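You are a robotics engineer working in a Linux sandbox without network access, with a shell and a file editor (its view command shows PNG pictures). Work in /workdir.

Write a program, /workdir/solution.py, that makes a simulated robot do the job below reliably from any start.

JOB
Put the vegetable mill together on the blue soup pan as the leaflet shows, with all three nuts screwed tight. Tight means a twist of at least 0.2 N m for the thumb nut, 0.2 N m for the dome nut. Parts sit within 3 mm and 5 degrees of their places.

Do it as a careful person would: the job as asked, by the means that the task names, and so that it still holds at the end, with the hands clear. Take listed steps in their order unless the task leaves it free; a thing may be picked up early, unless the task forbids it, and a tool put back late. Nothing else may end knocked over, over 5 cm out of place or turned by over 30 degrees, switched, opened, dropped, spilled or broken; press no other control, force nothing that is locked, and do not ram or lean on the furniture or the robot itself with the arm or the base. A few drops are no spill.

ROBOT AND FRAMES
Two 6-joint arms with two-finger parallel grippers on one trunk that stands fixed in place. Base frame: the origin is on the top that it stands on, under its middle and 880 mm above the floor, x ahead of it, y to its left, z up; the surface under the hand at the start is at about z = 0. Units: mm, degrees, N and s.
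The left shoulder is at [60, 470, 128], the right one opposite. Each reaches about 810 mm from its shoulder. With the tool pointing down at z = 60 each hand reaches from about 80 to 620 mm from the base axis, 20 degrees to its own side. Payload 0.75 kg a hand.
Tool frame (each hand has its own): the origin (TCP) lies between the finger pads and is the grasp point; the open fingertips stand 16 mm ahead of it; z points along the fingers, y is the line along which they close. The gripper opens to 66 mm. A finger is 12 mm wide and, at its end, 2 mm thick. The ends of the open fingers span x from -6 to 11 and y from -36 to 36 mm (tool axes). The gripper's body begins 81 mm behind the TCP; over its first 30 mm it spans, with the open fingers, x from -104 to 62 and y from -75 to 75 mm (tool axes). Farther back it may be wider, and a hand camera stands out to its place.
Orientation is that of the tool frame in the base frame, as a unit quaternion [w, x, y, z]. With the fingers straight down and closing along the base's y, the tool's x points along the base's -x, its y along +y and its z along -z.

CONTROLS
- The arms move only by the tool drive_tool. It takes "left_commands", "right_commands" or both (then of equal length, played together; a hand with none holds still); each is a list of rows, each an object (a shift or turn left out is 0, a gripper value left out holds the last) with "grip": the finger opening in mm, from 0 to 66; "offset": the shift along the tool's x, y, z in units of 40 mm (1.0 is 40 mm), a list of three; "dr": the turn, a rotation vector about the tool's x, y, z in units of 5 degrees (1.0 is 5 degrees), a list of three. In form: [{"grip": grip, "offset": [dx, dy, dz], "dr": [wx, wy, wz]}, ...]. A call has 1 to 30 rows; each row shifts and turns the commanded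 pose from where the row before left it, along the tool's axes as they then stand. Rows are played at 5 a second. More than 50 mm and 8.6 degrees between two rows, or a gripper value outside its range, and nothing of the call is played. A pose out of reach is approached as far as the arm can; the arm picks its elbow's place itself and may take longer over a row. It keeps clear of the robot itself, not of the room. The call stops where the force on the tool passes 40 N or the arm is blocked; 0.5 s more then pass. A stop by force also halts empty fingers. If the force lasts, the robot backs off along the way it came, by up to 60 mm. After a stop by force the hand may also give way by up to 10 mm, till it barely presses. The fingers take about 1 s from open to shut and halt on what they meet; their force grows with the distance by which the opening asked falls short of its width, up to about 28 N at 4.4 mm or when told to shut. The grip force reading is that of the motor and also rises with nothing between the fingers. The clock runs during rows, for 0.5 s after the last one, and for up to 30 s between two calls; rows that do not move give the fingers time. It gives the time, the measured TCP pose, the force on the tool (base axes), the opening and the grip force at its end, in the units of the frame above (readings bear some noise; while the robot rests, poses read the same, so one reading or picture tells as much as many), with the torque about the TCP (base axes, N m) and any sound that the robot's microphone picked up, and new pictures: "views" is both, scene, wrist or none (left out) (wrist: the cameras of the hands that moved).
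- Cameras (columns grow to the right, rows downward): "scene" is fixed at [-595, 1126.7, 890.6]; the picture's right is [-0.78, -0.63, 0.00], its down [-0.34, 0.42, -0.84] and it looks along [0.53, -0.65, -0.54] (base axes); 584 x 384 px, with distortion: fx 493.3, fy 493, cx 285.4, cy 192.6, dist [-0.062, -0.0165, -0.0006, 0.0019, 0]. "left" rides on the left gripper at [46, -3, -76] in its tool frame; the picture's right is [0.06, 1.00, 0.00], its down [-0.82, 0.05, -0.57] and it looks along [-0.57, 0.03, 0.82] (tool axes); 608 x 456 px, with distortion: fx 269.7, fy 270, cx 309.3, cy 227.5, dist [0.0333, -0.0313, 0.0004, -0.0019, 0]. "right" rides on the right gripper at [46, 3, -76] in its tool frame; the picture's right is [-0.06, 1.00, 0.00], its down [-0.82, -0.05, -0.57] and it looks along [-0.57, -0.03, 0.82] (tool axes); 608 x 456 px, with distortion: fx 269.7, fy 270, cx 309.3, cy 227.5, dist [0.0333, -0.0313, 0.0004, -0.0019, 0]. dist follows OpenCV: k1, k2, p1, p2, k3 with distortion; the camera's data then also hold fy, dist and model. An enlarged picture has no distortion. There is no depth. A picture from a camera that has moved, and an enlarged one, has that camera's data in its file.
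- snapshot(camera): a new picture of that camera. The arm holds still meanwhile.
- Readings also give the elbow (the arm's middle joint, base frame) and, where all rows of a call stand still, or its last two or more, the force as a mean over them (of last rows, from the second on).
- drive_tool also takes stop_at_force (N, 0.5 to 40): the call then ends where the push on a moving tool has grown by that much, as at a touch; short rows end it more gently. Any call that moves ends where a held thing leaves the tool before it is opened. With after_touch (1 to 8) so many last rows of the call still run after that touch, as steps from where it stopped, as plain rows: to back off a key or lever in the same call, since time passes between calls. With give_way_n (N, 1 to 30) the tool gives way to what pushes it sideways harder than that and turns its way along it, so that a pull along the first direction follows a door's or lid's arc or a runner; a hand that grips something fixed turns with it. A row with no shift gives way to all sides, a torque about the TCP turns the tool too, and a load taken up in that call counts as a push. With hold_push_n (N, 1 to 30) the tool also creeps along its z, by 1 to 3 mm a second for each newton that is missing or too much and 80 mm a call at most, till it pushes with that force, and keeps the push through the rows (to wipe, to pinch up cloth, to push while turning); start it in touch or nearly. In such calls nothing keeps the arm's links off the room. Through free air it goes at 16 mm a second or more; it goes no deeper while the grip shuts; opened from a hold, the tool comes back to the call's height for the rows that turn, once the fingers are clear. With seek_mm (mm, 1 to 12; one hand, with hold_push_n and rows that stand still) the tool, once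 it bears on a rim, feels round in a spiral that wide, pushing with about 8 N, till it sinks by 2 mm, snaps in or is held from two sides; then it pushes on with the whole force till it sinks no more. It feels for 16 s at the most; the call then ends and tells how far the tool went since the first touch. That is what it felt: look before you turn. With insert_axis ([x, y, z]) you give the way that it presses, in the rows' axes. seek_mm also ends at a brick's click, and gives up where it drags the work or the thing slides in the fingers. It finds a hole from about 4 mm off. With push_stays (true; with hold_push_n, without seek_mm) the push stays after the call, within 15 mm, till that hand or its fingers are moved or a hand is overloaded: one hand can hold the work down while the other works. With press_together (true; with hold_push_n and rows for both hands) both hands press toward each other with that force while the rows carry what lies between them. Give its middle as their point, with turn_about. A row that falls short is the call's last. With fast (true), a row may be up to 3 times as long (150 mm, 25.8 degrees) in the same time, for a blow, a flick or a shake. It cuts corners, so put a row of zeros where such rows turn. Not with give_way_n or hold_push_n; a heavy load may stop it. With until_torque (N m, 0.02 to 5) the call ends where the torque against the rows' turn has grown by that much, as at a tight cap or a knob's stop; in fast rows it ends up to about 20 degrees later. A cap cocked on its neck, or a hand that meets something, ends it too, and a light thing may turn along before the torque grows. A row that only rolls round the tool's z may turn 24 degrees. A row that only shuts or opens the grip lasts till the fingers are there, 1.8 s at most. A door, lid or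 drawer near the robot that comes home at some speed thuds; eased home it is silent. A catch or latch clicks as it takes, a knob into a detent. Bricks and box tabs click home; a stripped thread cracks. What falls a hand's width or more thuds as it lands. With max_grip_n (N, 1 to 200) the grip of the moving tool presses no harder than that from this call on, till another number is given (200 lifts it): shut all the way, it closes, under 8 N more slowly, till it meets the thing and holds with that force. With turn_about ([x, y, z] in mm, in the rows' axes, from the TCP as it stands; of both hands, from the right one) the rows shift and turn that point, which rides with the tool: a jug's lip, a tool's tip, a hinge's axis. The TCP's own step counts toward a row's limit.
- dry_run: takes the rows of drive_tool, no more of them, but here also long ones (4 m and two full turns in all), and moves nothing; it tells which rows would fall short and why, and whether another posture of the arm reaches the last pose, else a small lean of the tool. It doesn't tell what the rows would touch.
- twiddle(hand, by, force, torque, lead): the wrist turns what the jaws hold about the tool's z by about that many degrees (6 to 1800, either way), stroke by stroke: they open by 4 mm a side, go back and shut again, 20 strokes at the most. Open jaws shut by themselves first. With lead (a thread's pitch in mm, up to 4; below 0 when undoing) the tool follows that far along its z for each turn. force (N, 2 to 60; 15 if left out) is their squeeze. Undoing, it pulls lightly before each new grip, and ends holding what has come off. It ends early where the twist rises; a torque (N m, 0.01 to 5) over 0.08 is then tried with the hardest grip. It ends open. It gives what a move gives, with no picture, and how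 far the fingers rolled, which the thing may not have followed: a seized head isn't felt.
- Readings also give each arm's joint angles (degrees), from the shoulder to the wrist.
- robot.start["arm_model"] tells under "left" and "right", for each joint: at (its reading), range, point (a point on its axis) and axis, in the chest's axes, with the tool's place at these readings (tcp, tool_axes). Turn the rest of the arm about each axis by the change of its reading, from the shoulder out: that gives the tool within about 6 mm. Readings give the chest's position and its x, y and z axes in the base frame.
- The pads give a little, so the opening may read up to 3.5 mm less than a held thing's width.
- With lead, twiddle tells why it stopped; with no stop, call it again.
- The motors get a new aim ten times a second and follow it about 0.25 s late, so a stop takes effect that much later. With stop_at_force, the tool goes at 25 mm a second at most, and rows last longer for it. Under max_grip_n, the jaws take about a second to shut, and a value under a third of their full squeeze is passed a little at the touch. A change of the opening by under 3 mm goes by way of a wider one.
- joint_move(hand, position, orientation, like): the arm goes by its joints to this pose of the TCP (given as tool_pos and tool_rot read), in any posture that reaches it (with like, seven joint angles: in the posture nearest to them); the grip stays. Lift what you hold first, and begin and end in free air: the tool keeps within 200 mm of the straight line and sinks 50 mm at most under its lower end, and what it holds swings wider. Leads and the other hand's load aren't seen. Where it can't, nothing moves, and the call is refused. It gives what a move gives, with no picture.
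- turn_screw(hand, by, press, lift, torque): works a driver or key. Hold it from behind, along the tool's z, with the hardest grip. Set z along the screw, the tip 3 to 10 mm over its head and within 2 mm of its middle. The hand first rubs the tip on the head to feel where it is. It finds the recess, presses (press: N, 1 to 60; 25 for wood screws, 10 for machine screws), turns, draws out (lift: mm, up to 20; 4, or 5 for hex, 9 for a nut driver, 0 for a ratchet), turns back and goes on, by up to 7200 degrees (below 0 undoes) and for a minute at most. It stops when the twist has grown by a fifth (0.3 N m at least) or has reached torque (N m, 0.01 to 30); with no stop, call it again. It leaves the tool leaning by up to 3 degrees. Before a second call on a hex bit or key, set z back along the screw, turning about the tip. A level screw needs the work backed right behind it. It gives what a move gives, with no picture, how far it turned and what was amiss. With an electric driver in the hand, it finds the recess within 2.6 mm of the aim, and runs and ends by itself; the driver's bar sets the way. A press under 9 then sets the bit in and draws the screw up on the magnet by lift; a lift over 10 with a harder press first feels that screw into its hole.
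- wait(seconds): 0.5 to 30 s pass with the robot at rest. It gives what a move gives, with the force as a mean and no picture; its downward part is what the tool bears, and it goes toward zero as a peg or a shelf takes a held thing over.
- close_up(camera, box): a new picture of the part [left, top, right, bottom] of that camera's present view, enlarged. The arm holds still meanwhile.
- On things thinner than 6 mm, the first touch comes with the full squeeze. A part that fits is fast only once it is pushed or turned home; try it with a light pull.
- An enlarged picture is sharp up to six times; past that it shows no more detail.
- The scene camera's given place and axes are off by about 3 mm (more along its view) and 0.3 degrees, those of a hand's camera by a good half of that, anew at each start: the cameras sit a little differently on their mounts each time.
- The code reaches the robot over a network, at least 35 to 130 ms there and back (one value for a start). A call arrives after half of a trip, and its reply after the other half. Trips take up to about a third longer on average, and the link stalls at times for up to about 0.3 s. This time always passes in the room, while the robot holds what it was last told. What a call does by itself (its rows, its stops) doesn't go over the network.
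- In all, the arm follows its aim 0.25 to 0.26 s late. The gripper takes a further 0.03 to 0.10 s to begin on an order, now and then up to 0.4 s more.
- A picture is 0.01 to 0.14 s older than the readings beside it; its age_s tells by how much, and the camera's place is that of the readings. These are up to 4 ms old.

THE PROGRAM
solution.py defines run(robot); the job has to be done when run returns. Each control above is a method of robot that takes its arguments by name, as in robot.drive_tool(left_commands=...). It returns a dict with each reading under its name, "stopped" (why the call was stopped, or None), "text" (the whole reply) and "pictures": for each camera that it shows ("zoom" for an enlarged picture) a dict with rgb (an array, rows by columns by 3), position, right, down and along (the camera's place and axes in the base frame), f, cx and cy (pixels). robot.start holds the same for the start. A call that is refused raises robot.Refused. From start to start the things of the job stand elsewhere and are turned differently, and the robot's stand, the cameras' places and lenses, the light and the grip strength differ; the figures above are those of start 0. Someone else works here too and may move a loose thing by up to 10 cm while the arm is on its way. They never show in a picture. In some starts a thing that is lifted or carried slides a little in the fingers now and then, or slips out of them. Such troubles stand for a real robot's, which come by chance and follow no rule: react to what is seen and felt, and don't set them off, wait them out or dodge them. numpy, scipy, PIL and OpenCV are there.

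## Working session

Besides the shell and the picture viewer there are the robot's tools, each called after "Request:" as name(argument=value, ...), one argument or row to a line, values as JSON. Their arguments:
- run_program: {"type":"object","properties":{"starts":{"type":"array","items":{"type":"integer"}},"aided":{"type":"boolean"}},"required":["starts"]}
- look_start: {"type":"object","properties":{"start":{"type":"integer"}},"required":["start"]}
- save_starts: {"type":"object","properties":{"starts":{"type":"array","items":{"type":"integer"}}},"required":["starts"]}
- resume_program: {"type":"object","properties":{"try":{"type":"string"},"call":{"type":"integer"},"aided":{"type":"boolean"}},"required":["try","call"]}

Start 0 reads:
clock: 0.0
left_tool_pos: [309.6, 172.9, 236.0]
left_tool_rot: [-0.003, 0.0, 1.0, 0.004]
left_contact_force: [-0.2, 0.7, -0.8]
left_torque: [0.0, -0.01, 0.0]
left_opening: 66.0
left_grasp_force: 0.1
left_joint angles: [50.0, 6.1, 0.0, 80.9, 0.0, 93.7, 50.0]
left_elbow: [117.9, 400.1, 420.1]
right_tool_pos: [332.2, -122.9, 235.4]
right_tool_rot: [-0.004, 0.0, 1.0, -0.005]
right_contact_force: [-0.3, -0.4, -0.5]
right_torque: [0.05, -0.01, -0.06]
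right_opening: 66.0
right_grasp_force: 0.1
right_joint angles: [51.9, 17.2, 0.0, 65.4, 0.0, 98.0, 51.9]
right_elbow: [150.0, -355.0, 396.9]
chest position: [0.1, 0.1, 127.9]
chest axes: [[1.0, 0.0004, 0.0], [-0.0004, 1.0, 0.0], [0.0, 0.0, 1.0]]
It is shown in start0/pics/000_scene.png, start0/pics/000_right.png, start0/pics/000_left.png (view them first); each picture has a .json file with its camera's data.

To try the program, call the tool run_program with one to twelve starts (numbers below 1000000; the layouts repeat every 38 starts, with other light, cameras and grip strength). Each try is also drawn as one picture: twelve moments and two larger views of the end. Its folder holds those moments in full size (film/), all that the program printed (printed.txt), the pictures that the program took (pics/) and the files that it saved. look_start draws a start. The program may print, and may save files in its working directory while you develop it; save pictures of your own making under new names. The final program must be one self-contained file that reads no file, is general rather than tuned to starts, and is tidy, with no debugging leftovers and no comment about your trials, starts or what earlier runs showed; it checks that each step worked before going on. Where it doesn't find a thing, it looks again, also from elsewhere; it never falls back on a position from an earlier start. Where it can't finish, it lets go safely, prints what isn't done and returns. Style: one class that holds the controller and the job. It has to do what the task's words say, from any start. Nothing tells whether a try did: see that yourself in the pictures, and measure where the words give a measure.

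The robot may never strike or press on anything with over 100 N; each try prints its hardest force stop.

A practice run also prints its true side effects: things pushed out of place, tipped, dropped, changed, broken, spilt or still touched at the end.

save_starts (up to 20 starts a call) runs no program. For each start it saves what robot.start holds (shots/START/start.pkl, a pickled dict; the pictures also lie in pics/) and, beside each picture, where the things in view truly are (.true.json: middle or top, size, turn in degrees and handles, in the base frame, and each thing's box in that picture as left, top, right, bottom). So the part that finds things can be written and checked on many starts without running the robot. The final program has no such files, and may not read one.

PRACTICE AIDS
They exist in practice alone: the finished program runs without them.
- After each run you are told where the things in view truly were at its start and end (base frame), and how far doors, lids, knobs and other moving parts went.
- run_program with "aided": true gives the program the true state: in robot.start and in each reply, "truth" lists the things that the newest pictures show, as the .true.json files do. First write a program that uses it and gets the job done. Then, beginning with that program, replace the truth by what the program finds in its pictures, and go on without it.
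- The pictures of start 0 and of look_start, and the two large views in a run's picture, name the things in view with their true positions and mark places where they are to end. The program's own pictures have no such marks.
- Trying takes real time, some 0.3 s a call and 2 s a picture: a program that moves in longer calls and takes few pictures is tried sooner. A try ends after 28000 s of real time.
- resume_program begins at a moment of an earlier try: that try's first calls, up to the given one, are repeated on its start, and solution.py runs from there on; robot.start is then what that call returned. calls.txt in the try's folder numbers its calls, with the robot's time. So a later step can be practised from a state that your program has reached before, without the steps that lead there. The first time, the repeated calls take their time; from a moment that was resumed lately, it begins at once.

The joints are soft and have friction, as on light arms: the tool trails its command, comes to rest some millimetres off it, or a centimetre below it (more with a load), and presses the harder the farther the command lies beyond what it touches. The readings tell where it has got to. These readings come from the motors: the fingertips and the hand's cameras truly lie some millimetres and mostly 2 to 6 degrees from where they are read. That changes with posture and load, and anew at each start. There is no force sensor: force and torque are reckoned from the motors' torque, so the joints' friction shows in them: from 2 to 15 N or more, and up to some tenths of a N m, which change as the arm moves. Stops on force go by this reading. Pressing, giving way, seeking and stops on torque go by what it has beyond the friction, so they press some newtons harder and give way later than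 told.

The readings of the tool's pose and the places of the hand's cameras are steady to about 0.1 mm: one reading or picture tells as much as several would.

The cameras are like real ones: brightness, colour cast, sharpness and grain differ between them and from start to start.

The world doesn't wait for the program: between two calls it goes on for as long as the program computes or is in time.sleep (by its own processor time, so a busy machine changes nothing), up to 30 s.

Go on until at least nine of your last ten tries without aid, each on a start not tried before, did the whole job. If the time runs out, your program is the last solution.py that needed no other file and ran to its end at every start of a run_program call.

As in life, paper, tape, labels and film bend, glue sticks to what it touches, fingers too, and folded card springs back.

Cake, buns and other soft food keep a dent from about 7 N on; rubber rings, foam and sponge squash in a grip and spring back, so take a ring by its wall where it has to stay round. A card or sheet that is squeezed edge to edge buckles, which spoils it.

```bash
cd /workdir; ls -laR . | head -50; nproc; free -g; python3 -c "import cv2, numpy, scipy; print(cv2.__version__, numpy.__version__, scipy.__version__)"
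```

```text
.:
total 16
drwxr-xr-x  4 agent agent 4096 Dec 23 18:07 .
drwxr-xr-x 22 root  root  4096 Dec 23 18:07 ..
drwxr-xr-x  2 agent agent 4096 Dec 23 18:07 pics
drwxr-xr-x  3 agent agent 4096 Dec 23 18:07 start0

./pics:
total 8
drwxr-xr-x 2 agent agent 4096 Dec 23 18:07 .
drwxr-xr-x 4 agent agent 4096 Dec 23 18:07 ..

./start0:
total 12
drwxr-xr-x 3 agent agent 4096 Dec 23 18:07 .
drwxr-xr-x 4 agent agent 4096 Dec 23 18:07 ..
drwxr-xr-x 2 agent agent 4096 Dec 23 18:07 pics

./start0/pics:
total 1276
drwxr-xr-x 2 agent agent   4096 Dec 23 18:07 .
drwxr-xr-x 3 agent agent   4096 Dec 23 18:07 ..
-rw-r--r-- 1 agent agent    271 Jan  1  1970 000_left.json
-rw-r--r-- 1 agent agent 386896 Jan  1  1970 000_left.png
-rw-r--r-- 1 agent agent    275 Jan  1  1970 000_right.json
-rw-r--r-- 1 agent agent 452372 Jan  1  1970 000_right.png
-rw-r--r-- 1 agent agent    275 Jan  1  1970 000_scene.json
-rw-r--r-- 1 agent agent 442189 Jan  1  1970 000_scene.png
2
               total        used        free      shared  buff/cache   available
Mem:               3           0           3           0           0           3
Swap:              0           0           0
4.12.0 2.3.5 1.16.1
```

View /workdir/start0/pics/000_scene.png

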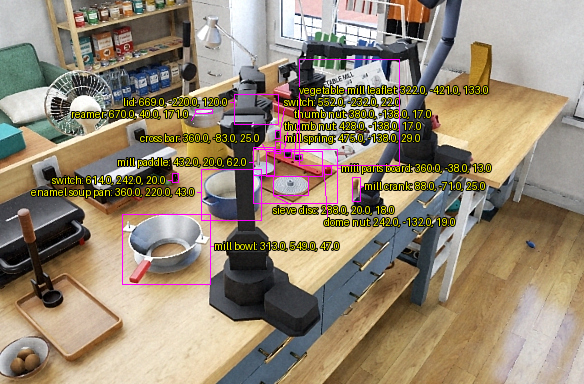

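View /workdir/start0/pics/000_right.png

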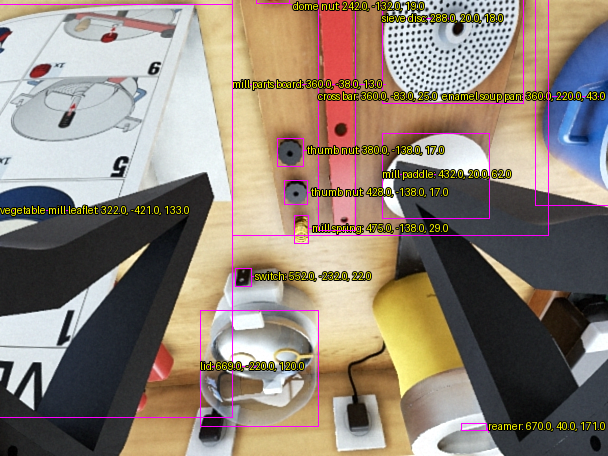

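View /workdir/start0/pics/000_left.png

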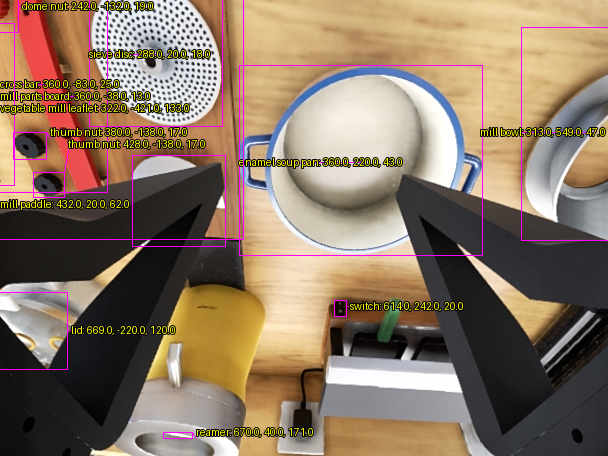

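Request:
save_starts(
  starts=[0,1,2,3,4,5,6,7,8,9,10,11,12,13,14,15,16,17,18,19],
)

```text
shots/0: start.pkl, pics/000_scene.true.json, pics/000_right.true.json, pics/000_left.true.json
shots/1: start.pkl, pics/000_scene.true.json, pics/000_right.true.json, pics/000_left.true.json
shots/2: start.pkl, pics/000_scene.true.json, pics/000_right.true.json, pics/000_left.true.json
shots/3: start.pkl, pics/000_scene.true.json, pics/000_right.true.json, pics/000_left.true.json
shots/4: start.pkl, pics/000_scene.true.json, pics/000_right.true.json, pics/000_left.true.json
shots/5: start.pkl, pics/000_scene.true.json, pics/000_right.true.json, pics/000_left.true.json
shots/6: start.pkl, pics/000_scene.true.json, pics/000_right.true.json, pics/000_left.true.json
shots/7: start.pkl, pics/000_scene.true.json, pics/000_right.true.json, pics/000_left.true.json
shots/8: start.pkl, pics/000_scene.true.json, pics/000_right.true.json, pics/000_left.true.json
shots/9: start.pkl, pics/000_scene.true.json, pics/000_right.true.json, pics/000_left.true.json
shots/10: start.pkl, pics/000_scene.true.json, pics/000_right.true.json, pics/000_left.true.json
shots/11: start.pkl, pics/000_scene.true.json, pics/000_right.true.json, pics/000_left.true.json
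shots/12: start.pkl, pics/000_scene.true.json, pics/000_right.true.json, pics/000_left.true.json
shots/13: start.pkl, pics/000_scene.true.json, pics/000_right.true.json, pics/000_left.true.json
shots/14: start.pkl, pics/000_scene.true.json, pics/000_right.true.json, pics/000_left.true.json
shots/15: start.pkl, pics/000_scene.true.json, pics/000_right.true.json, pics/000_left.true.json
shots/16: start.pkl, pics/000_scene.true.json, pics/000_right.true.json, pics/000_left.true.json
shots/17: start.pkl, pics/000_scene.true.json, pics/000_right.true.json, pics/000_left.true.json
shots/18: start.pkl, pics/000_scene.true.json, pics/000_right.true.json, pics/000_left.true.json
shots/19: start.pkl, pics/000_scene.true.json, pics/000_right.true.json, pics/000_left.true.json
```

```bash
cd /workdir; cat start0/pics/*.json; ls -R shots | head -30; cat shots/0/pics/*scene.true.json
```

```text
{"position": [264.4, 169.4, 311.9], "right": [-0.0586, 0.9982, 0.0092], "down": [0.8213, 0.0429, 0.569], "along": [0.5675, 0.041, -0.8224], "f": 269.7, "cx": 309.3, "cy": 227.5, "fy": 270.0, "dist": [0.0333, -0.0313, 0.0004, -0.0019, 0], "model": "radial", "age_s": 0.04}{"position": [286.4, -119.0, 312.4], "right": [0.0619, 0.998, -0.0102], "down": [0.8208, -0.0451, 0.5694], "along": [0.5678, -0.0436, -0.822], "f": 269.7, "cx": 309.3, "cy": 227.5, "fy": 270.0, "dist": [0.0333, -0.0313, 0.0004, -0.0019, 0], "model": "radial", "age_s": 0.043}{"position": [-595.0, 1126.7, 890.6], "right": [-0.7764, -0.6302, 0.0], "down": [-0.3397, 0.4185, -0.8423], "along": [0.5309, -0.654, -0.539], "f": 493.3, "cx": 285.4, "cy": 192.6, "fy": 493.0, "dist": [-0.062, -0.0165, -0.0006, 0.0019, 0], "model": "radial", "age_s": 0.041}shots:
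0
1
10
11
12
13
14
15
16
17
18
19
2
3
4
5
6
7
8
9

shots/0:
pics
start.pkl

shots/0/pics:
000_left.json
000_left.png
000_left.true.json
{"time_s": 0.0, "things": [{"name": "enamel soup pan", "centre": [360.0, 220.0, 43.0], "size": [233.0, 176.0, 85.0], "yaw": -90.0, "tilt": 0, "foot_top_z": [0.0, 85.0], "box": [201, 169, 261, 220]}, {"name": "mill bowl", "centre": [313.0, 549.0, 47.0], "size": [246.0, 284.0, 94.0], "yaw": -154.0, "tilt": 0, "foot_top_z": [0.0, 94.0], "box": [122, 214, 210, 284]}, {"name": "sieve disc", "centre": [288.0, 20.0, 18.0], "size": [120.0, 120.0, 18.0], "yaw": 90.0, "tilt": 0, "foot_top_z": [9.0, 27.0], "box": [273, 176, 308, 195]}, {"name": "mill paddle", "centre": [432.0, 20.0, 62.0], "size": [112.0, 112.0, 100.0], "yaw": 90.0, "tilt": 0, "foot_top_z": [12.0, 112.0], "box": [253, 147, 274, 175]}, {"name": "mill spring", "centre": [475.0, -138.0, 29.0], "size": [19.0, 19.0, 40.0], "yaw": 90.0, "tilt": 0, "foot_top_z": [9.0, 49.0], "box": [275, 141, 280, 153]}, {"name": "cross bar", "centre": [360.0, -83.0, 25.0], "size": [244.0, 26.0, 8.0], "yaw": 0.0, "tilt": 0, "foot_top_z": [21.0, 29.0], "box": [266, 151, 322, 176]}, {"name": "mill crank", "centre": [88.0, -71.0, 25.0], "size": [90.0, 23.0, 50.0], "yaw": -55.0, "tilt": 0, "foot_top_z": [0.0, 50.0], "box": [352, 177, 360, 201]}, {"name": "thumb nut", "centre": [428.0, -138.0, 17.0], "size": [27.0, 27.0, 16.0], "yaw": 90.0, "tilt": 0, "foot_top_z": [9.0, 25.0], "box": [284, 150, 291, 157]}, {"name": "thumb nut", "centre": [380.0, -138.0, 17.0], "size": [27.0, 27.0, 16.0], "yaw": 90.0, "tilt": 0, "foot_top_z": [9.0, 25.0], "box": [294, 154, 302, 160]}, {"name": "dome nut", "centre": [242.0, -132.0, 19.0], "size": [26.0, 26.0, 20.0], "yaw": -36.0, "tilt": 0, "foot_top_z": [9.0, 29.0], "box": [324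, 166, 331, 174]}, {"name": "mill parts board", "centre": [360.0, -38.0, 13.0], "size": [250.0, 275.0, 25.0], "yaw": -90.0, "tilt": 0, "foot_top_z": [0.0, 25.0], "box": [253, 149, 337, 203]}, {"name": "switch", "centre": [552.0, -232.0, 22.0], "handles": [[549.0, -232.0, 13.0]], "moves": "turns", "axis": [0.0, -1.0, 0.0], "pivot": [554.0, -232.0, 22.0], "now": -7.0, "shut_open": [-7.0, 7.0], "box": [275, 130, 280, 138]}, {"name": "vegetable mill leaflet", "centre": [322.0, -421.0, 133.0], "size": [420.0, 193.0, 265.0], "yaw": -96.0, "tilt": 0, "foot_top_z": [0.0, 265.0], "box": [299, 59, 399, 165]}, {"name": "lid", "centre": [669.0, -220.0, 120.0], "handles": [[570.0, -220.0, 82.0]], "moves": "turns", "axis": [0.0, 1.0, 0.0], "pivot": [762.0, -220.0, 78.0], "now": -0.0, "shut_open": [0.0, 88.0], "box": [234, 94, 278, 124]}, {"name": "switch", "centre": [614.0, 242.0, 20.0], "handles": [[611.0, 242.0, 12.0]], "moves": "turns", "axis": [0.0, -1.0, 0.0], "pivot": [615.0, 242.0, 20.0], "now": -7.0, "shut_open": [-7.0, 7.0], "box": [172, 173, 178, 182]}, {"name": "reamer", "centre": [670.0, 40.0, 171.0], "moves": "turns", "axis": [0.0, 0.0, 1.0], "pivot": [670.0, 40.0, 170.0], "now": 0.0, "shut_open": [0.0, 90.0], "box": [195, 109, 212, 113]}]}
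```

Request:
save_starts(
  starts=[20,21,22,23,24,25,26,27,28,29,30,31,32,33,34,35,36,37],
)

```text
shots/20: start.pkl, pics/000_scene.true.json, pics/000_right.true.json, pics/000_left.true.json
shots/21: start.pkl, pics/000_scene.true.json, pics/000_right.true.json, pics/000_left.true.json
shots/22: start.pkl, pics/000_scene.true.json, pics/000_right.true.json, pics/000_left.true.json
shots/23: start.pkl, pics/000_scene.true.json, pics/000_right.true.json, pics/000_left.true.json
shots/24: start.pkl, pics/000_scene.true.json, pics/000_right.true.json, pics/000_left.true.json
shots/25: start.pkl, pics/000_scene.true.json, pics/000_right.true.json, pics/000_left.true.json
shots/26: start.pkl, pics/000_scene.true.json, pics/000_right.true.json, pics/000_left.true.json
shots/27: start.pkl, pics/000_scene.true.json, pics/000_right.true.json, pics/000_left.true.json
shots/28: start.pkl, pics/000_scene.true.json, pics/000_right.true.json, pics/000_left.true.json
shots/29: start.pkl, pics/000_scene.true.json, pics/000_right.true.json, pics/000_left.true.json
shots/30: start.pkl, pics/000_scene.true.json, pics/000_right.true.json, pics/000_left.true.json
shots/31: start.pkl, pics/000_scene.true.json, pics/000_right.true.json, pics/000_left.true.json
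shots/32: start.pkl, pics/000_scene.true.json, pics/000_right.true.json, pics/000_left.true.json
shots/33: start.pkl, pics/000_scene.true.json, pics/000_right.true.json, pics/000_left.true.json
shots/34: start.pkl, pics/000_scene.true.json, pics/000_right.true.json, pics/000_left.true.json
shots/35: start.pkl, pics/000_scene.true.json, pics/000_right.true.json, pics/000_left.true.json
shots/36: start.pkl, pics/000_scene.true.json, pics/000_right.true.json, pics/000_left.true.json
shots/37: start.pkl, pics/000_scene.true.json, pics/000_right.true.json, pics/000_left.true.json
```

```bash
cd /workdir; cat > /tmp/a.py <<'E'
import pickle, json, numpy as np
s=pickle.load(open('shots/0/start.pkl','rb'))
for k,v in s.items():
    if k=='pictures':
        for c,p in v.items(): print(c,{a:(b.shape if a=='rgb' else b) for a,b in p.items()})
    else: print(k,':',v)
E
python3 /tmp/a.py; cat shots/0/pics/000_right.true.json
```

```text
stopped : None
text : clock: 0.0
left_tool_pos: [309.6, 172.9, 236.0]
left_tool_rot: [-0.003, 0.0, 1.0, 0.004]
left_contact_force: [-0.2, 0.7, -0.8]
left_torque: [0.0, -0.01, 0.0]
left_opening: 66.0
left_grasp_force: 0.1
left_joint angles: [50.0, 6.1, 0.0, 80.9, 0.0, 93.7, 50.0]
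left_elbow: [117.9, 400.1, 420.1]
right_tool_pos: [332.2, -122.9, 235.4]
right_tool_rot: [-0.004, 0.0, 1.0, -0.005]
right_contact_force: [-0.3, -0.4, -0.5]
right_torque: [0.05, -0.01, -0.06]
right_opening: 66.0
right_grasp_force: 0.1
right_joint angles: [51.9, 17.2, 0.0, 65.4, 0.0, 98.0, 51.9]
right_elbow: [150.0, -355.0, 396.9]
chest position: [0.1, 0.1, 127.9]
chest axes: [[1.0, 0.0004, 0.0], [-0.0004, 1.0, 0.0], [0.0, 0.0, 1.0]]
clock : 0.0
left_tool_pos : [309.6, 172.9, 236.0]
left_tool_rot : [-0.003, 0.0, 1.0, 0.004]
left_contact_force : [-0.2, 0.7, -0.8]
left_torque : [0.0, -0.01, 0.0]
left_opening : 66.0
left_grasp_force : 0.1
left_joint angles : [50.0, 6.1, 0.0, 80.9, 0.0, 93.7, 50.0]
left_elbow : [117.9, 400.1, 420.1]
right_tool_pos : [332.2, -122.9, 235.4]
right_tool_rot : [-0.004, 0.0, 1.0, -0.005]
right_contact_force : [-0.3, -0.4, -0.5]
right_torque : [0.05, -0.01, -0.06]
right_opening : 66.0
right_grasp_force : 0.1
right_joint angles : [51.9, 17.2, 0.0, 65.4, 0.0, 98.0, 51.9]
right_elbow : [150.0, -355.0, 396.9]
chest position : [0.1, 0.1, 127.9]
chest axes : [[1.0, 0.0004, 0.0], [-0.0004, 1.0, 0.0], [0.0, 0.0, 1.0]]
scene {'position': array([-595. , 1126.7,  890.6]), 'right': array([-0.7764, -0.6302,  0.    ]), 'down': array([-0.3397,  0.4185, -0.8423]), 'along': array([ 0.5309, -0.654 , -0.539 ]), 'f': 493.3, 'cx': 285.4, 'cy': 192.6, 'fy': 493.0, 'dist': array([-0.062 , -0.0165, -0.0006,  0.0019,  0.    ]), 'model': 'radial', 'age_s': 0.041, 'rgb': (384, 584, 3)}
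right {'position': array([ 286.4, -119. ,  312.4]), 'right': array([ 0.0619,  0.998 , -0.0102]), 'down': array([ 0.8208, -0.0451,  0.5694]), 'along': array([ 0.5678, -0.0436, -0.822 ]), 'f': 269.7, 'cx': 309.3, 'cy': 227.5, 'fy': 270.0, 'dist': array([ 0.0333, -0.0313,  0.0004, -0.0019,  0.    ]), 'model': 'radial', 'age_s': 0.043, 'rgb': (456, 608, 3)}
left {'position': array([264.4, 169.4, 311.9]), 'right': array([-0.0586,  0.9982,  0.0092]), 'down': array([0.8213, 0.0429, 0.569 ]), 'along': array([ 0.5675,  0.041 , -0.8224]), 'f': 269.7, 'cx': 309.3, 'cy': 227.5, 'fy': 270.0, 'dist': array([ 0.0333, -0.0313,  0.0004, -0.0019,  0.    ]), 'model': 'radial', 'age_s': 0.04, 'rgb': (456, 608, 3)}
arm_model : {'left': {'at': [49.98, 6.05, 0.0, 80.94, 0.03, 93.69, 49.96], 'range': [[-175.0, 175.0], [-104.0, 70.0], [0.0, 0.0], [2.0, 178.0], [-175.0, 175.0], [-105.0, 126.0], [-175.0, 175.0]], 'point': [[60.0, 470.0, -48.0], [60.0, 470.0, 0.0], [60.0, 470.0, 0.0], [118.4, 400.4, 292.1], [246.9, 247.5, 302.6], [311.1, 171.0, 307.8], [310.2, 171.9, 203.1]], 'axis': [[0.0, 0.0, -1.0], [0.7658, 0.6431, 0.0], [0.0, 0.0, 0.0], [0.7658, 0.6431, 0.0], [-0.6422, 0.7647, -0.0525], [0.7658, 0.6431, -0.0006], [0.008, -0.0087, 0.9999]], 'slides': [False, False, False, False, False, False, False], 'tcp': [309.5, 172.7, 108.1], 'tool_axes': [[-1.0, -0.0004, 0.0072], [-0.0004, 1.0, 0.0087], [-0.0072, 0.0087, -0.9999]]}, 'right': {'at': [51.9, 17.24, 0.0, 65.44, 0.0, 98.04, 51.9], 'range': [[-175.0, 175.0], [-104.0, 70.0], [0.0, 0.0], [2.0, 178.0], [-175.0, 175.0], [-105.0, 126.0], [-175.0, 175.0]], 'point': [[60.0, -470.0, -48.0], [60.0, -470.0, 0.0], [60.0, -470.0, 0.0], [150.0, -355.3, 268.9], [272.4, -199.2, 294.4], [333.6, -121.1, 307.1], [332.8, -122.2, 202.4]], 'axis': [[0.0, 0.0, 1.0],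 [-0.7869, 0.6171, 0.0], [0.0, 0.0, 0.0], [-0.7869, 0.6171, 0.0], [0.612, 0.7805, 0.1274], [-0.7869, 0.6171, 0.0001], [-0.0079, -0.0099, -0.9999]], 'slides': [False, False, False, False, False, False, False], 'tcp': [332.1, -123.1, 107.4], 'tool_axes': [[-1.0, 0.0009, 0.0071], [0.0009, 1.0, -0.0099], [-0.0071, -0.0099, -0.9999]]}}
{"time_s": 0.0, "things": [{"name": "enamel soup pan", "centre": [360.0, 220.0, 43.0], "size": [233.0, 176.0, 85.0], "yaw": -90.0, "tilt": 0, "foot_top_z": [0.0, 85.0], "box": [535, -14, 672, 205]}, {"name": "mill bowl", "centre": [313.0, 549.0, 47.0], "size": [246.0, 284.0, 94.0], "yaw": -154.0, "tilt": 0, "foot_top_z": [0.0, 94.0]}, {"name": "sieve disc", "centre": [288.0, 20.0, 18.0], "size": [120.0, 120.0, 18.0], "yaw": 90.0, "tilt": 0, "foot_top_z": [9.0, 27.0], "box": [382, -64, 523, 103]}, {"name": "mill paddle", "centre": [432.0, 20.0, 62.0], "size": [112.0, 112.0, 100.0], "yaw": 90.0, "tilt": 0, "foot_top_z": [12.0, 112.0], "box": [382, 133, 489, 218]}, {"name": "mill spring", "centre": [475.0, -138.0, 29.0], "size": [19.0, 19.0, 40.0], "yaw": 90.0, "tilt": 0, "foot_top_z": [9.0, 49.0], "box": [294, 215, 308, 243]}, {"name": "cross bar", "centre": [360.0, -83.0, 25.0], "size": [244.0, 26.0, 8.0], "yaw": 0.0, "tilt": 0, "foot_top_z": [21.0, 29.0], "box": [318, -37, 355, 230]}, {"name": "mill crank", "centre": [88.0, -71.0, 25.0], "size": [90.0, 23.0, 50.0], "yaw": -55.0, "tilt": 0, "foot_top_z": [0.0, 50.0]}, {"name": "thumb nut", "centre": [428.0, -138.0, 17.0], "size": [27.0, 27.0, 16.0], "yaw": 90.0, "tilt": 0, "foot_top_z": [9.0, 25.0], "box": [284, 180, 307, 204]}, {"name": "thumb nut", "centre": [380.0, -138.0, 17.0], "size": [27.0, 27.0, 16.0], "yaw": 90.0, "tilt": 0, "foot_top_z": [9.0, 25.0], "box": [277, 138, 303, 166]}, {"name":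 "dome nut", "centre": [242.0, -132.0, 19.0], "size": [26.0, 26.0, 20.0], "yaw": -36.0, "tilt": 0, "foot_top_z": [9.0, 29.0], "box": [256, -41, 289, 3]}, {"name": "mill parts board", "centre": [360.0, -38.0, 13.0], "size": [250.0, 275.0, 25.0], "yaw": -90.0, "tilt": 0, "foot_top_z": [0.0, 25.0], "box": [232, -65, 548, 235]}, {"name": "switch", "centre": [552.0, -232.0, 22.0], "handles": [[549.0, -232.0, 13.0]], "moves": "turns", "axis": [0.0, -1.0, 0.0], "pivot": [554.0, -232.0, 22.0], "now": -7.0, "shut_open": [-7.0, 7.0], "box": [235, 268, 251, 286]}, {"name": "vegetable mill leaflet", "centre": [322.0, -421.0, 133.0], "size": [420.0, 193.0, 265.0], "yaw": -96.0, "tilt": 0, "foot_top_z": [0.0, 265.0], "box": [-39, 4, 232, 417]}, {"name": "lid", "centre": [669.0, -220.0, 120.0], "handles": [[570.0, -220.0, 82.0]], "moves": "turns", "axis": [0.0, 1.0, 0.0], "pivot": [762.0, -220.0, 78.0], "now": -0.0, "shut_open": [0.0, 88.0], "box": [200, 310, 318, 426]}, {"name": "switch", "centre": [614.0, 242.0, 20.0], "handles": [[611.0, 242.0, 12.0]], "moves": "turns", "axis": [0.0, -1.0, 0.0], "pivot": [615.0, 242.0, 20.0], "now": -7.0, "shut_open": [-7.0, 7.0]}, {"name": "reamer", "centre": [670.0, 40.0, 171.0], "moves": "turns", "axis": [0.0, 0.0, 1.0], "pivot": [670.0, 40.0, 170.0], "now": 0.0, "shut_open": [0.0, 90.0], "box": [461, 423, 486, 430]}]}
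```

```bash
cd /workdir; cat > /tmp/a.py <<'E'
import pickle, json, numpy as np
names=['enamel soup pan','mill bowl','mill parts board','sieve disc','mill paddle','mill spring','cross bar','mill crank','thumb nut','dome nut','vegetable mill leaflet']
for i in range(38):
    t=json.load(open(f'shots/{i}/pics/000_scene.true.json'))['things']
    s=pickle.load(open(f'shots/{i}/start.pkl','rb'))
    print(i, 'L',s['left_tool_pos'],'R',s['right_tool_pos'],'cam',s['pictures']['scene']['position'], 'sh', s['arm_model']['left']['point'][1], s['chest position'])
    for n in names:
        for x in t:
            if x['name']==n: print('    ',n[:16].ljust(16),x['centre'],x['size'],x['yaw'],x['tilt'])
E
python3 /tmp/a.py | head -170
```

```text
0 L [309.6, 172.9, 236.0] R [332.2, -122.9, 235.4] cam [-595.  1126.7  890.6] sh [60.0, 470.0, 0.0] [0.1, 0.1, 127.9]
     enamel soup pan  [360.0, 220.0, 43.0] [233.0, 176.0, 85.0] -90.0 0
     mill bowl        [313.0, 549.0, 47.0] [246.0, 284.0, 94.0] -154.0 0
     mill parts board [360.0, -38.0, 13.0] [250.0, 275.0, 25.0] -90.0 0
     sieve disc       [288.0, 20.0, 18.0] [120.0, 120.0, 18.0] 90.0 0
     mill paddle      [432.0, 20.0, 62.0] [112.0, 112.0, 100.0] 90.0 0
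     mill spring      [475.0, -138.0, 29.0] [19.0, 19.0, 40.0] 90.0 0
     cross bar        [360.0, -83.0, 25.0] [244.0, 26.0, 8.0] 0.0 0
     mill crank       [88.0, -71.0, 25.0] [90.0, 23.0, 50.0] -55.0 0
     thumb nut        [428.0, -138.0, 17.0] [27.0, 27.0, 16.0] 90.0 0
     thumb nut        [380.0, -138.0, 17.0] [27.0, 27.0, 16.0] 90.0 0
     dome nut         [242.0, -132.0, 19.0] [26.0, 26.0, 20.0] -36.0 0
     vegetable mill l [322.0, -421.0, 133.0] [420.0, 193.0, 265.0] -96.0 0
1 L [276.7, 87.8, 278.7] R [298.9, -190.3, 281.6] cam [-325.3 -581.6  909.3] sh [60.0, 470.0, 0.0] [-0.1, 0.0, 128.0]
     enamel soup pan  [332.0, 178.0, 43.0] [233.0, 176.0, 85.0] -84.0 0
     mill bowl        [347.0, 508.0, 47.0] [246.0, 284.0, 94.0] -170.0 0
     mill parts board [360.0, -88.0, 13.0] [250.0, 275.0, 25.0] -90.0 0
     sieve disc       [288.0, -30.0, 18.0] [120.0, 120.0, 18.0] 90.0 0
     mill paddle      [432.0, -30.0, 62.0] [112.0, 112.0, 100.0] 90.0 0
     mill spring      [475.0, -188.0, 29.0] [19.0, 19.0, 40.0] 90.0 0
     cross bar        [360.0, -133.0, 25.0] [244.0, 26.0, 8.0] 0.0 0
     mill crank       [267.0, -188.0, 34.0] [90.0, 23.0, 50.0] -180.0 0
     thumb nut        [121.0, -135.0, 8.0] [27.0, 27.0, 16.0] 80.0 0
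     thumb nut        [83.0, -202.0, 8.0] [27.0, 27.0, 16.0] 25.0 0
     dome nut         [391.0, -188.0, 19.0] [26.0, 26.0, 20.0] 41.0 0
     vegetable mill l [353.0, -459.0, 133.0] [420.0, 193.0, 265.0] -92.0 0
2 L [291.6, 201.7, 300.0] R [348.8, -60.9, 234.8] cam [-283.9 -478.1 1040.2] sh [60.0, 470.0, 0.0] [0.0, 0.0, 127.9]
     enamel soup pan  [330.0, 222.0, 43.0] [233.0, 176.0, 85.0] -92.0 0
     mill bowl        [320.0, 537.0, 47.0] [246.0, 284.0, 94.0] -163.0 0
     mill parts board [310.0, -38.0, 13.0] [250.0, 275.0, 25.0] -90.0 0
     sieve disc       [238.0, 20.0, 18.0] [120.0, 120.0, 18.0] 90.0 0
     mill paddle      [382.0, 20.0, 62.0] [112.0, 112.0, 100.0] 90.0 0
     mill spring      [425.0, -138.0, 29.0] [19.0, 19.0, 40.0] 90.0 0
     cross bar        [310.0, -83.0, 25.0] [244.0, 26.0, 8.0] 0.0 0
     mill crank       [98.0, 66.0, 25.0] [90.0, 23.0, 50.0] 122.0 0
     thumb nut        [378.0, -138.0, 17.0] [27.0, 27.0, 16.0] 90.0 0
     thumb nut        [57.0, -75.0, 8.0] [27.0, 27.0, 16.0] 44.0 0
     dome nut         [224.0, -134.0, 19.0] [26.0, 26.0, 20.0] -43.0 0
3 L [308.0, 175.5, 236.0] R [283.7, -62.0, 284.9] cam [-241.9 -603.6  900.9] sh [60.0, 470.0, 0.0] [0.1, 0.1, 128.1]
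     enamel soup pan  [360.0, 220.0, 43.0] [233.0, 176.0, 85.0] -90.0 0
     mill bowl        [372.0, 503.0, 47.0] [246.0, 284.0, 94.0] -174.0 0
     mill parts board [360.0, -38.0, 13.0] [250.0, 275.0, 25.0] -90.0 0
     sieve disc       [148.0, 136.0, 9.0] [120.0, 120.0, 18.0] 9.0 0
     mill paddle      [432.0, 20.0, 62.0] [112.0, 112.0, 100.0] 90.0 0
     mill spring      [475.0, -138.0, 29.0] [19.0, 19.0, 40.0] 90.0 0
     cross bar        [360.0, -83.0, 25.0] [244.0, 26.0, 8.0] 0.0 0
     mill crank       [267.0, -138.0, 34.0] [90.0, 23.0, 50.0] -180.0 0
     thumb nut        [148.0, 21.0, 8.0] [27.0, 27.0, 16.0] -7.0 0
     thumb nut        [345.0, 4.0, 17.0] [27.0, 27.0, 16.0] 176.0 0
     dome nut         [96.0, -57.0, 10.0] [26.0, 26.0, 20.0] -109.0 0
     vegetable mill l [349.0, -391.0, 133.0] [420.0, 193.0, 265.0] -92.0 0
4 L [327.5, 260.8, 262.2] R [280.6, -72.1, 261.6] cam [-497.7 -516.9  755.3] sh [60.0, 470.0, 0.0] [-0.0, 0.0, 128.0]
     enamel soup pan  [360.0, 270.0, 43.0] [233.0, 176.0, 85.0] -90.0 0
     mill bowl        [319.0, 554.0, 47.0] [246.0, 284.0, 94.0] -102.0 0
     mill parts board [360.0, 12.0, 13.0] [250.0, 275.0, 25.0] -90.0 0
     sieve disc       [288.0, 70.0, 18.0] [120.0, 120.0, 18.0] 90.0 0
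     mill paddle      [432.0, 70.0, 62.0] [112.0, 112.0, 100.0] 90.0 0
     mill spring      [475.0, -88.0, 29.0] [19.0, 19.0, 40.0] 90.0 0
     cross bar        [360.0, -33.0, 25.0] [244.0, 26.0, 8.0] 0.0 0
     mill crank       [135.0, -12.0, 25.0] [90.0, 23.0, 50.0] 98.0 0
     thumb nut        [291.0, -93.0, 17.0] [27.0, 27.0, 16.0] -126.0 0
     thumb nut        [243.0, -100.0, 17.0] [27.0, 27.0, 16.0] 79.0 0
     dome nut         [336.0, -88.0, 19.0] [26.0, 26.0, 20.0] 90.0 0
     vegetable mill l [367.0, -354.0, 133.0] [420.0, 193.0, 265.0] -91.0 0
5 L [306.3, 178.6, 236.8] R [327.3, -130.2, 236.9] cam [1152.3 -666.1 1134.9] sh [60.0, 470.0, 0.0] [-0.1, -0.1, 128.1]
     enamel soup pan  [313.0, 242.0, 43.0] [233.0, 176.0, 85.0] -177.0 0
     mill bowl        [308.0, 524.0, 47.0] [246.0, 284.0, 94.0] 173.0 0
     mill parts board [310.0, -38.0, 13.0] [250.0, 275.0, 25.0] -90.0 0
     sieve disc       [238.0, 20.0, 18.0] [120.0, 120.0, 18.0] 90.0 0
     mill paddle      [382.0, 20.0, 62.0] [112.0, 112.0, 100.0] 90.0 0
     mill spring      [425.0, -138.0, 29.0] [19.0, 19.0, 40.0] 90.0 0
     cross bar        [310.0, -83.0, 25.0] [244.0, 26.0, 8.0] 0.0 0
     mill crank       [39.0, -174.0, 25.0] [90.0, 23.0, 50.0] 66.0 0
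     thumb nut        [287.0, -135.0, 17.0] [27.0, 27.0, 16.0] 11.0 0
     thumb nut        [385.0, -137.0, 17.0] [27.0, 27.0, 16.0] 110.0 0
     dome nut         [53.0, -88.0, 10.0] [26.0, 26.0, 20.0] 55.0 0
     vegetable mill l [294.0, -403.0, 133.0] [420.0, 193.0, 265.0] -85.0 0
6 L [330.8, 404.5, 259.3] R [300.4, -470.4, 325.9] cam [-731.2 1061.2  919.1] sh [60.0, 470.0, 0.0] [0.1, -0.1, 128.0]
     enamel soup pan  [310.0, 370.0, 43.0] [233.0, 176.0, 85.0] -90.0 0
     mill bowl        [138.0, 664.0, 47.0] [246.0, 284.0, 94.0] -88.0 0
     mill parts board [310.0, 112.0, 13.0] [250.0, 275.0, 25.0] -90.0 0
     sieve disc       [238.0, 170.0, 18.0] [120.0, 120.0, 18.0] 90.0 0
     mill paddle      [382.0, 170.0, 62.0] [112.0, 112.0, 100.0] 90.0 0
     mill spring      [425.0, 12.0, 29.0] [19.0, 19.0, 40.0] 90.0 0
     cross bar        [310.0, 67.0, 25.0] [244.0, 26.0, 8.0] 0.0 0
     mill crank       [133.0, 247.0, 25.0] [90.0, 23.0, 50.0] 89.0 0
     thumb nut        [294.0, 17.0, 17.0] [27.0, 27.0, 16.0] 26.0 0
     thumb nut        [116.0, 90.0, 8.0] [27.0, 27.0, 16.0] 144.0 0
     dome nut         [112.0, -44.0, 10.0] [26.0, 26.0, 20.0] 80.0 0
     vegetable mill l [298.0, -267.0, 133.0] [420.0, 193.0, 265.0] -91.0 0
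7 L [279.7, 77.7, 280.7] R [322.9, -145.5, 235.5] cam [-473.2  907.2 1133.4] sh [60.0, 470.0, 0.0] [-0.1, -0.0, 127.9]
     enamel soup pan  [360.0, 170.0, 43.0] [233.0, 176.0, 85.0] -90.0 0
     mill bowl        [354.0, 468.0, 47.0] [246.0, 284.0, 94.0] 169.0 0
     mill parts board [360.0, -88.0, 13.0] [250.0, 275.0, 25.0] -90.0 0
     sieve disc       [288.0, -30.0, 18.0] [120.0, 120.0, 18.0] 90.0 0
     mill paddle      [432.0, -30.0, 62.0] [112.0, 112.0, 100.0] 90.0 0
     mill spring      [475.0, -188.0, 29.0] [19.0, 19.0, 40.0] 90.0 0
     cross bar        [360.0, -133.0, 25.0] [244.0, 26.0, 8.0] 0.0 0
     mill crank       [64.0, -94.0, 25.0] [90.0, 23.0, 50.0] 80.0 0
     thumb nut        [428.0, -188.0, 17.0] [27.0, 27.0, 16.0] 90.0 0
     thumb nut        [355.0, -183.0, 17.0] [27.0, 27.0, 16.0] -152.0 0
     dome nut         [231.0, -190.0, 19.0] [26.0, 26.0, 20.0] -162.0 0
     vegetable mill l [331.0, -454.0, 133.0] [420.0, 193.0, 265.0] -93.0 0
8 L [286.4, 209.1, 303.2] R [339.9, -98.7, 234.8] cam [-489.8 -443.3  815.3] sh [60.0, 470.0, 0.0] [-0.1, 0.0, 127.9]
     enamel soup pan  [360.0, 270.0, 43.0] [233.0, 176.0, 85.0] -90.0 0
     mill bowl        [390.0, 558.0, 47.0] [246.0, 284.0, 94.0] 175.0 0
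     mill parts board [360.0, 12.0, 13.0] [250.0, 275.0, 25.0] -90.0 0
     sieve disc       [288.0, 70.0, 18.0] [120.0, 120.0, 18.0] 90.0 0
     mill paddle      [432.0, 70.0, 62.0] [112.0, 112.0, 100.0] 90.0 0
     mill spring      [475.0, -88.0, 29.0] [19.0, 19.0, 40.0] 90.0 0
     cross bar        [360.0, -33.0, 25.0] [244.0, 26.0, 8.0] 0.0 0
     mill crank       [106.0, -74.0, 25.0] [90.0, 23.0, 50.0] -70.0 0
     thumb nut        [428.0, -88.0, 17.0] [27.0, 27.0, 16.0] 90.0 0
     thumb nut        [380.0, -88.0, 17.0] [27.0, 27.0, 16.0] 90.0 0
     dome nut         [236.0, 229.0, 10.0] [26.0, 26.0, 20.0] 1.0 0
     vegetable mill l [367.0, -362.0, 133.0] [420.0, 193.0, 265.0] -98.0 0
9 L [339.8, 101.8, 259.3] R [276.2, -222.1, 313.1] cam [-546.8 1073.3  754. ] sh [60.0, 470.0, 0.0] [-0.0, -0.0, 127.9]
     enamel soup pan  [349.0, 148.0, 43.0] [233.0, 176.0, 85.0] 176.0 0
     mill bowl        [327.0, 452.0, 47.0] [246.0, 284.0, 94.0] -160.0 0
     mill parts board [360.0, -138.0, 13.0] [250.0, 275.0, 25.0] -90.0 0
     sieve disc       [288.0, -80.0, 18.0] [120.0, 120.0, 18.0] 90.0 0
     mill paddle      [432.0, -80.0, 62.0] [112.0, 112.0, 100.0] 90.0 0
     mill spring      [475.0, -238.0, 29.0] [19.0, 19.0, 40.0] 90.0 0
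     cross bar        [360.0, -183.0, 25.0] [244.0, 26.0, 8.0] 0.0 0
     mill crank       [267.0, -238.0, 34.0] [90.0, 23.0, 50.0] -180.0 0
     thumb nut        [436.0, -247.0, 17.0] [27.0, 27.0, 16.0] -103.0 0
     thumb nut        [108.0, -106.0, 8.0] [27.0, 27.0, 16.0] -100.0 0
     dome nut         [126.0, -234.0, 10.0] [26.0, 26.0, 20.0] -165.0 0
     vegetable mill l [332.0, -494.0, 133.0] [420.0, 193.0, 265.0] -90.0 0
10 L [280.3, 311.4, 335.0] R [300.3, -470.4, 326.2] cam [-581.9 1087.3 1014.5] sh [60.0, 470.0, 0.0] [-0.1, -0.0, 128.1]
     enamel soup pan  [310.0, 320.0, 43.0] [233.0, 176.0, 85.0] -90.0 0
     mill bowl        [300.0, 604.0, 47.0] [246.0, 284.0, 94.0] 180.0 0
     mill parts board [310.0, 62.0, 13.0] [250.0, 275.0, 25.0] -90.0 0
     sieve disc       [238.0, 120.0, 18.0] [120.0, 120.0, 18.0] 90.0 0
     mill paddle      [382.0, 120.0, 62.0] [112.0, 112.0, 100.0] 90.0 0
     mill spring      [425.0, -38.0, 29.0] [19.0, 19.0, 40.0] 90.0 0
     cross bar        [310.0, 17.0, 25.0] [244.0, 26.0, 8.0] 0.0 0
     mill crank       [81.0, 8.0, 25.0] [90.0, 23.0, 50.0] -80.0 0
     thumb nut        [229.0, -45.0, 17.0] [27.0, 27.0, 16.0] -31.0 0
     thumb nut        [375.0, -42.0, 17.0] [27.0, 27.0, 16.0] -63.0 0
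     dome nut         [286.0, -38.0, 19.0] [26.0, 26.0, 20.0] 90.0 0
     vegetable mill l [303.0, -308.0, 133.0] [420.0, 193.0, 265.0] -89.0 0
11 L [306.5, 178.3, 236.0] R [334.5, -117.6, 234.5] cam [-389.4  619.6  842.7] sh [60.0, 470.0, 0.0] [-0.0, 0.0, 128.0]
     enamel soup pan  [360.0, 220.0, 43.0] [233.0, 176.0, 85.0] -90.0 0
     mill bowl        [348.0, 504.0, 47.0] [246.0, 284.0, 94.0] -177.0 0
     mill parts board [360.0, -38.0, 13.0] [250.0, 275.0, 25.0] -90.0 0
     sieve disc       [288.0, 20.0, 18.0] [120.0, 120.0, 18.0] 90.0 0
     mill paddle      [432.0, 20.0, 62.0] [112.0, 112.0, 100.0] 90.0 0
     mill spring      [475.0, -138.0, 29.0] [19.0, 19.0, 40.0] 90.0 0
     cross bar        [360.0, -83.0, 25.0] [244.0, 26.0, 8.0] 0.0 0
     mill crank       [267.0, -138.0, 34.0] [90.0, 23.0, 50.0] -180.0 0
     thumb nut        [170.0, -53.0, 8.0] [27.0, 27.0, 16.0] 157.0 0
     thumb nut        [75.0, -81.0, 8.0] [27.0, 27.0, 16.0] -36.0 0
     dome nut         [193.0, 59.0, 10.0] [26.0, 26.0, 20.0] -100.0 0
     vegetable mill l [364.0, -396.0, 133.0] [420.0, 193.0, 265.0] -86.0 0
12 L [350.6, 53.7, 234.3] R [386.8, -289.5, 236.4] cam [-334.2 -515.9  945.2] sh [60.0, 470.0, 0.0] [-0.1, 0.0, 128.0]
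     enamel soup pan  [360.0, 120.0, 43.0] [233.0, 176.0, 85.0] -90.0 0
     mill bowl        [376.0, 413.0, 47.0] [246.0, 284.0, 94.0] -171.0 0
     mill parts board [360.0, -138.0, 13.0] [250.0, 275.0, 25.0] -90.0 0
     sieve disc       [288.0, -80.0, 18.0] [120.0, 120.0, 18.0] 90.0 0
     mill paddle      [432.0, -80.0, 62.0] [112.0, 112.0, 100.0] 90.0 0
     mill spring      [475.0, -238.0, 29.0] [19.0, 19.0, 40.0] 90.0 0
     cross bar        [360.0, -183.0, 25.0] [244.0, 26.0, 8.0] 0.0 0
     mill crank       [267.0, -238.0, 34.0] [90.0, 23.0, 50.0] -180.0 0
     thumb nut        [175.0, -134.0, 8.0] [27.0, 27.0, 16.0] 106.0 0
     thumb nut        [60.0, -77.0, 8.0] [27.0, 27.0, 16.0] 101.0 0
     dome nut         [336.0, -238.0, 19.0] [26.0, 26.0, 20.0] 90.0 0
     vegetable mill l [367.0, -498.0, 133.0] [420.0, 193.0, 265.0] -95.0 0
13 L [288.4, 303.9, 337.6] R [300.3, -470.4, 326.8] cam [-748.8 -682.6  879.3] sh [60.0, 470.0, 0.0] [-0.0, 0.0, 128.1]
     enamel soup pan  [353.0, 294.0, 43.0] [233.0, 176.0, 85.0] -87.0 0Traceback (most recent call last):
  File "/tmp/a.py", line 9, in <module>
    if x['name']==n: print('    ',n[:16].ljust(16),x['centre'],x['size'],x['yaw'],x['tilt'])
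                     ~~~~~^^^^^^^^^^^^^^^^^^^^^^^^^^^^^^^^^^^^^^^^^^^^^^^^^^^^^^^^^^^^^^^^^^
BrokenPipeError: [Errno 32] Broken pipe
```

```bash
cd /workdir; cat > /tmp/m.py <<'E'
from PIL import Image
import sys
def sheet(files,cols,out,scale=1):
    ims=[Image.open(f).convert('RGB') for f in files]
    w=max(i.width for i in ims);h=max(i.height for i in ims)
    rows=(len(ims)+cols-1)//cols
    S=Image.new('RGB',(w*cols,h*rows))
    for k,i in enumerate(ims): S.paste(i,((k%cols)*w,(k//cols)*h))
    if scale!=1: S=S.resize((int(S.width*scale),int(S.height*scale)),Image.LANCZOS)
    S.save(out)
if __name__=='__main__':
    sheet(sys.argv[3:],int(sys.argv[2]),sys.argv[1])
E
mkdir -p v; python3 /tmp/m.py v/s1.png 3 shots/{0,1,2,3,4,5,6,7,8}/pics/000_scene.png
```

```text
(no output)
```

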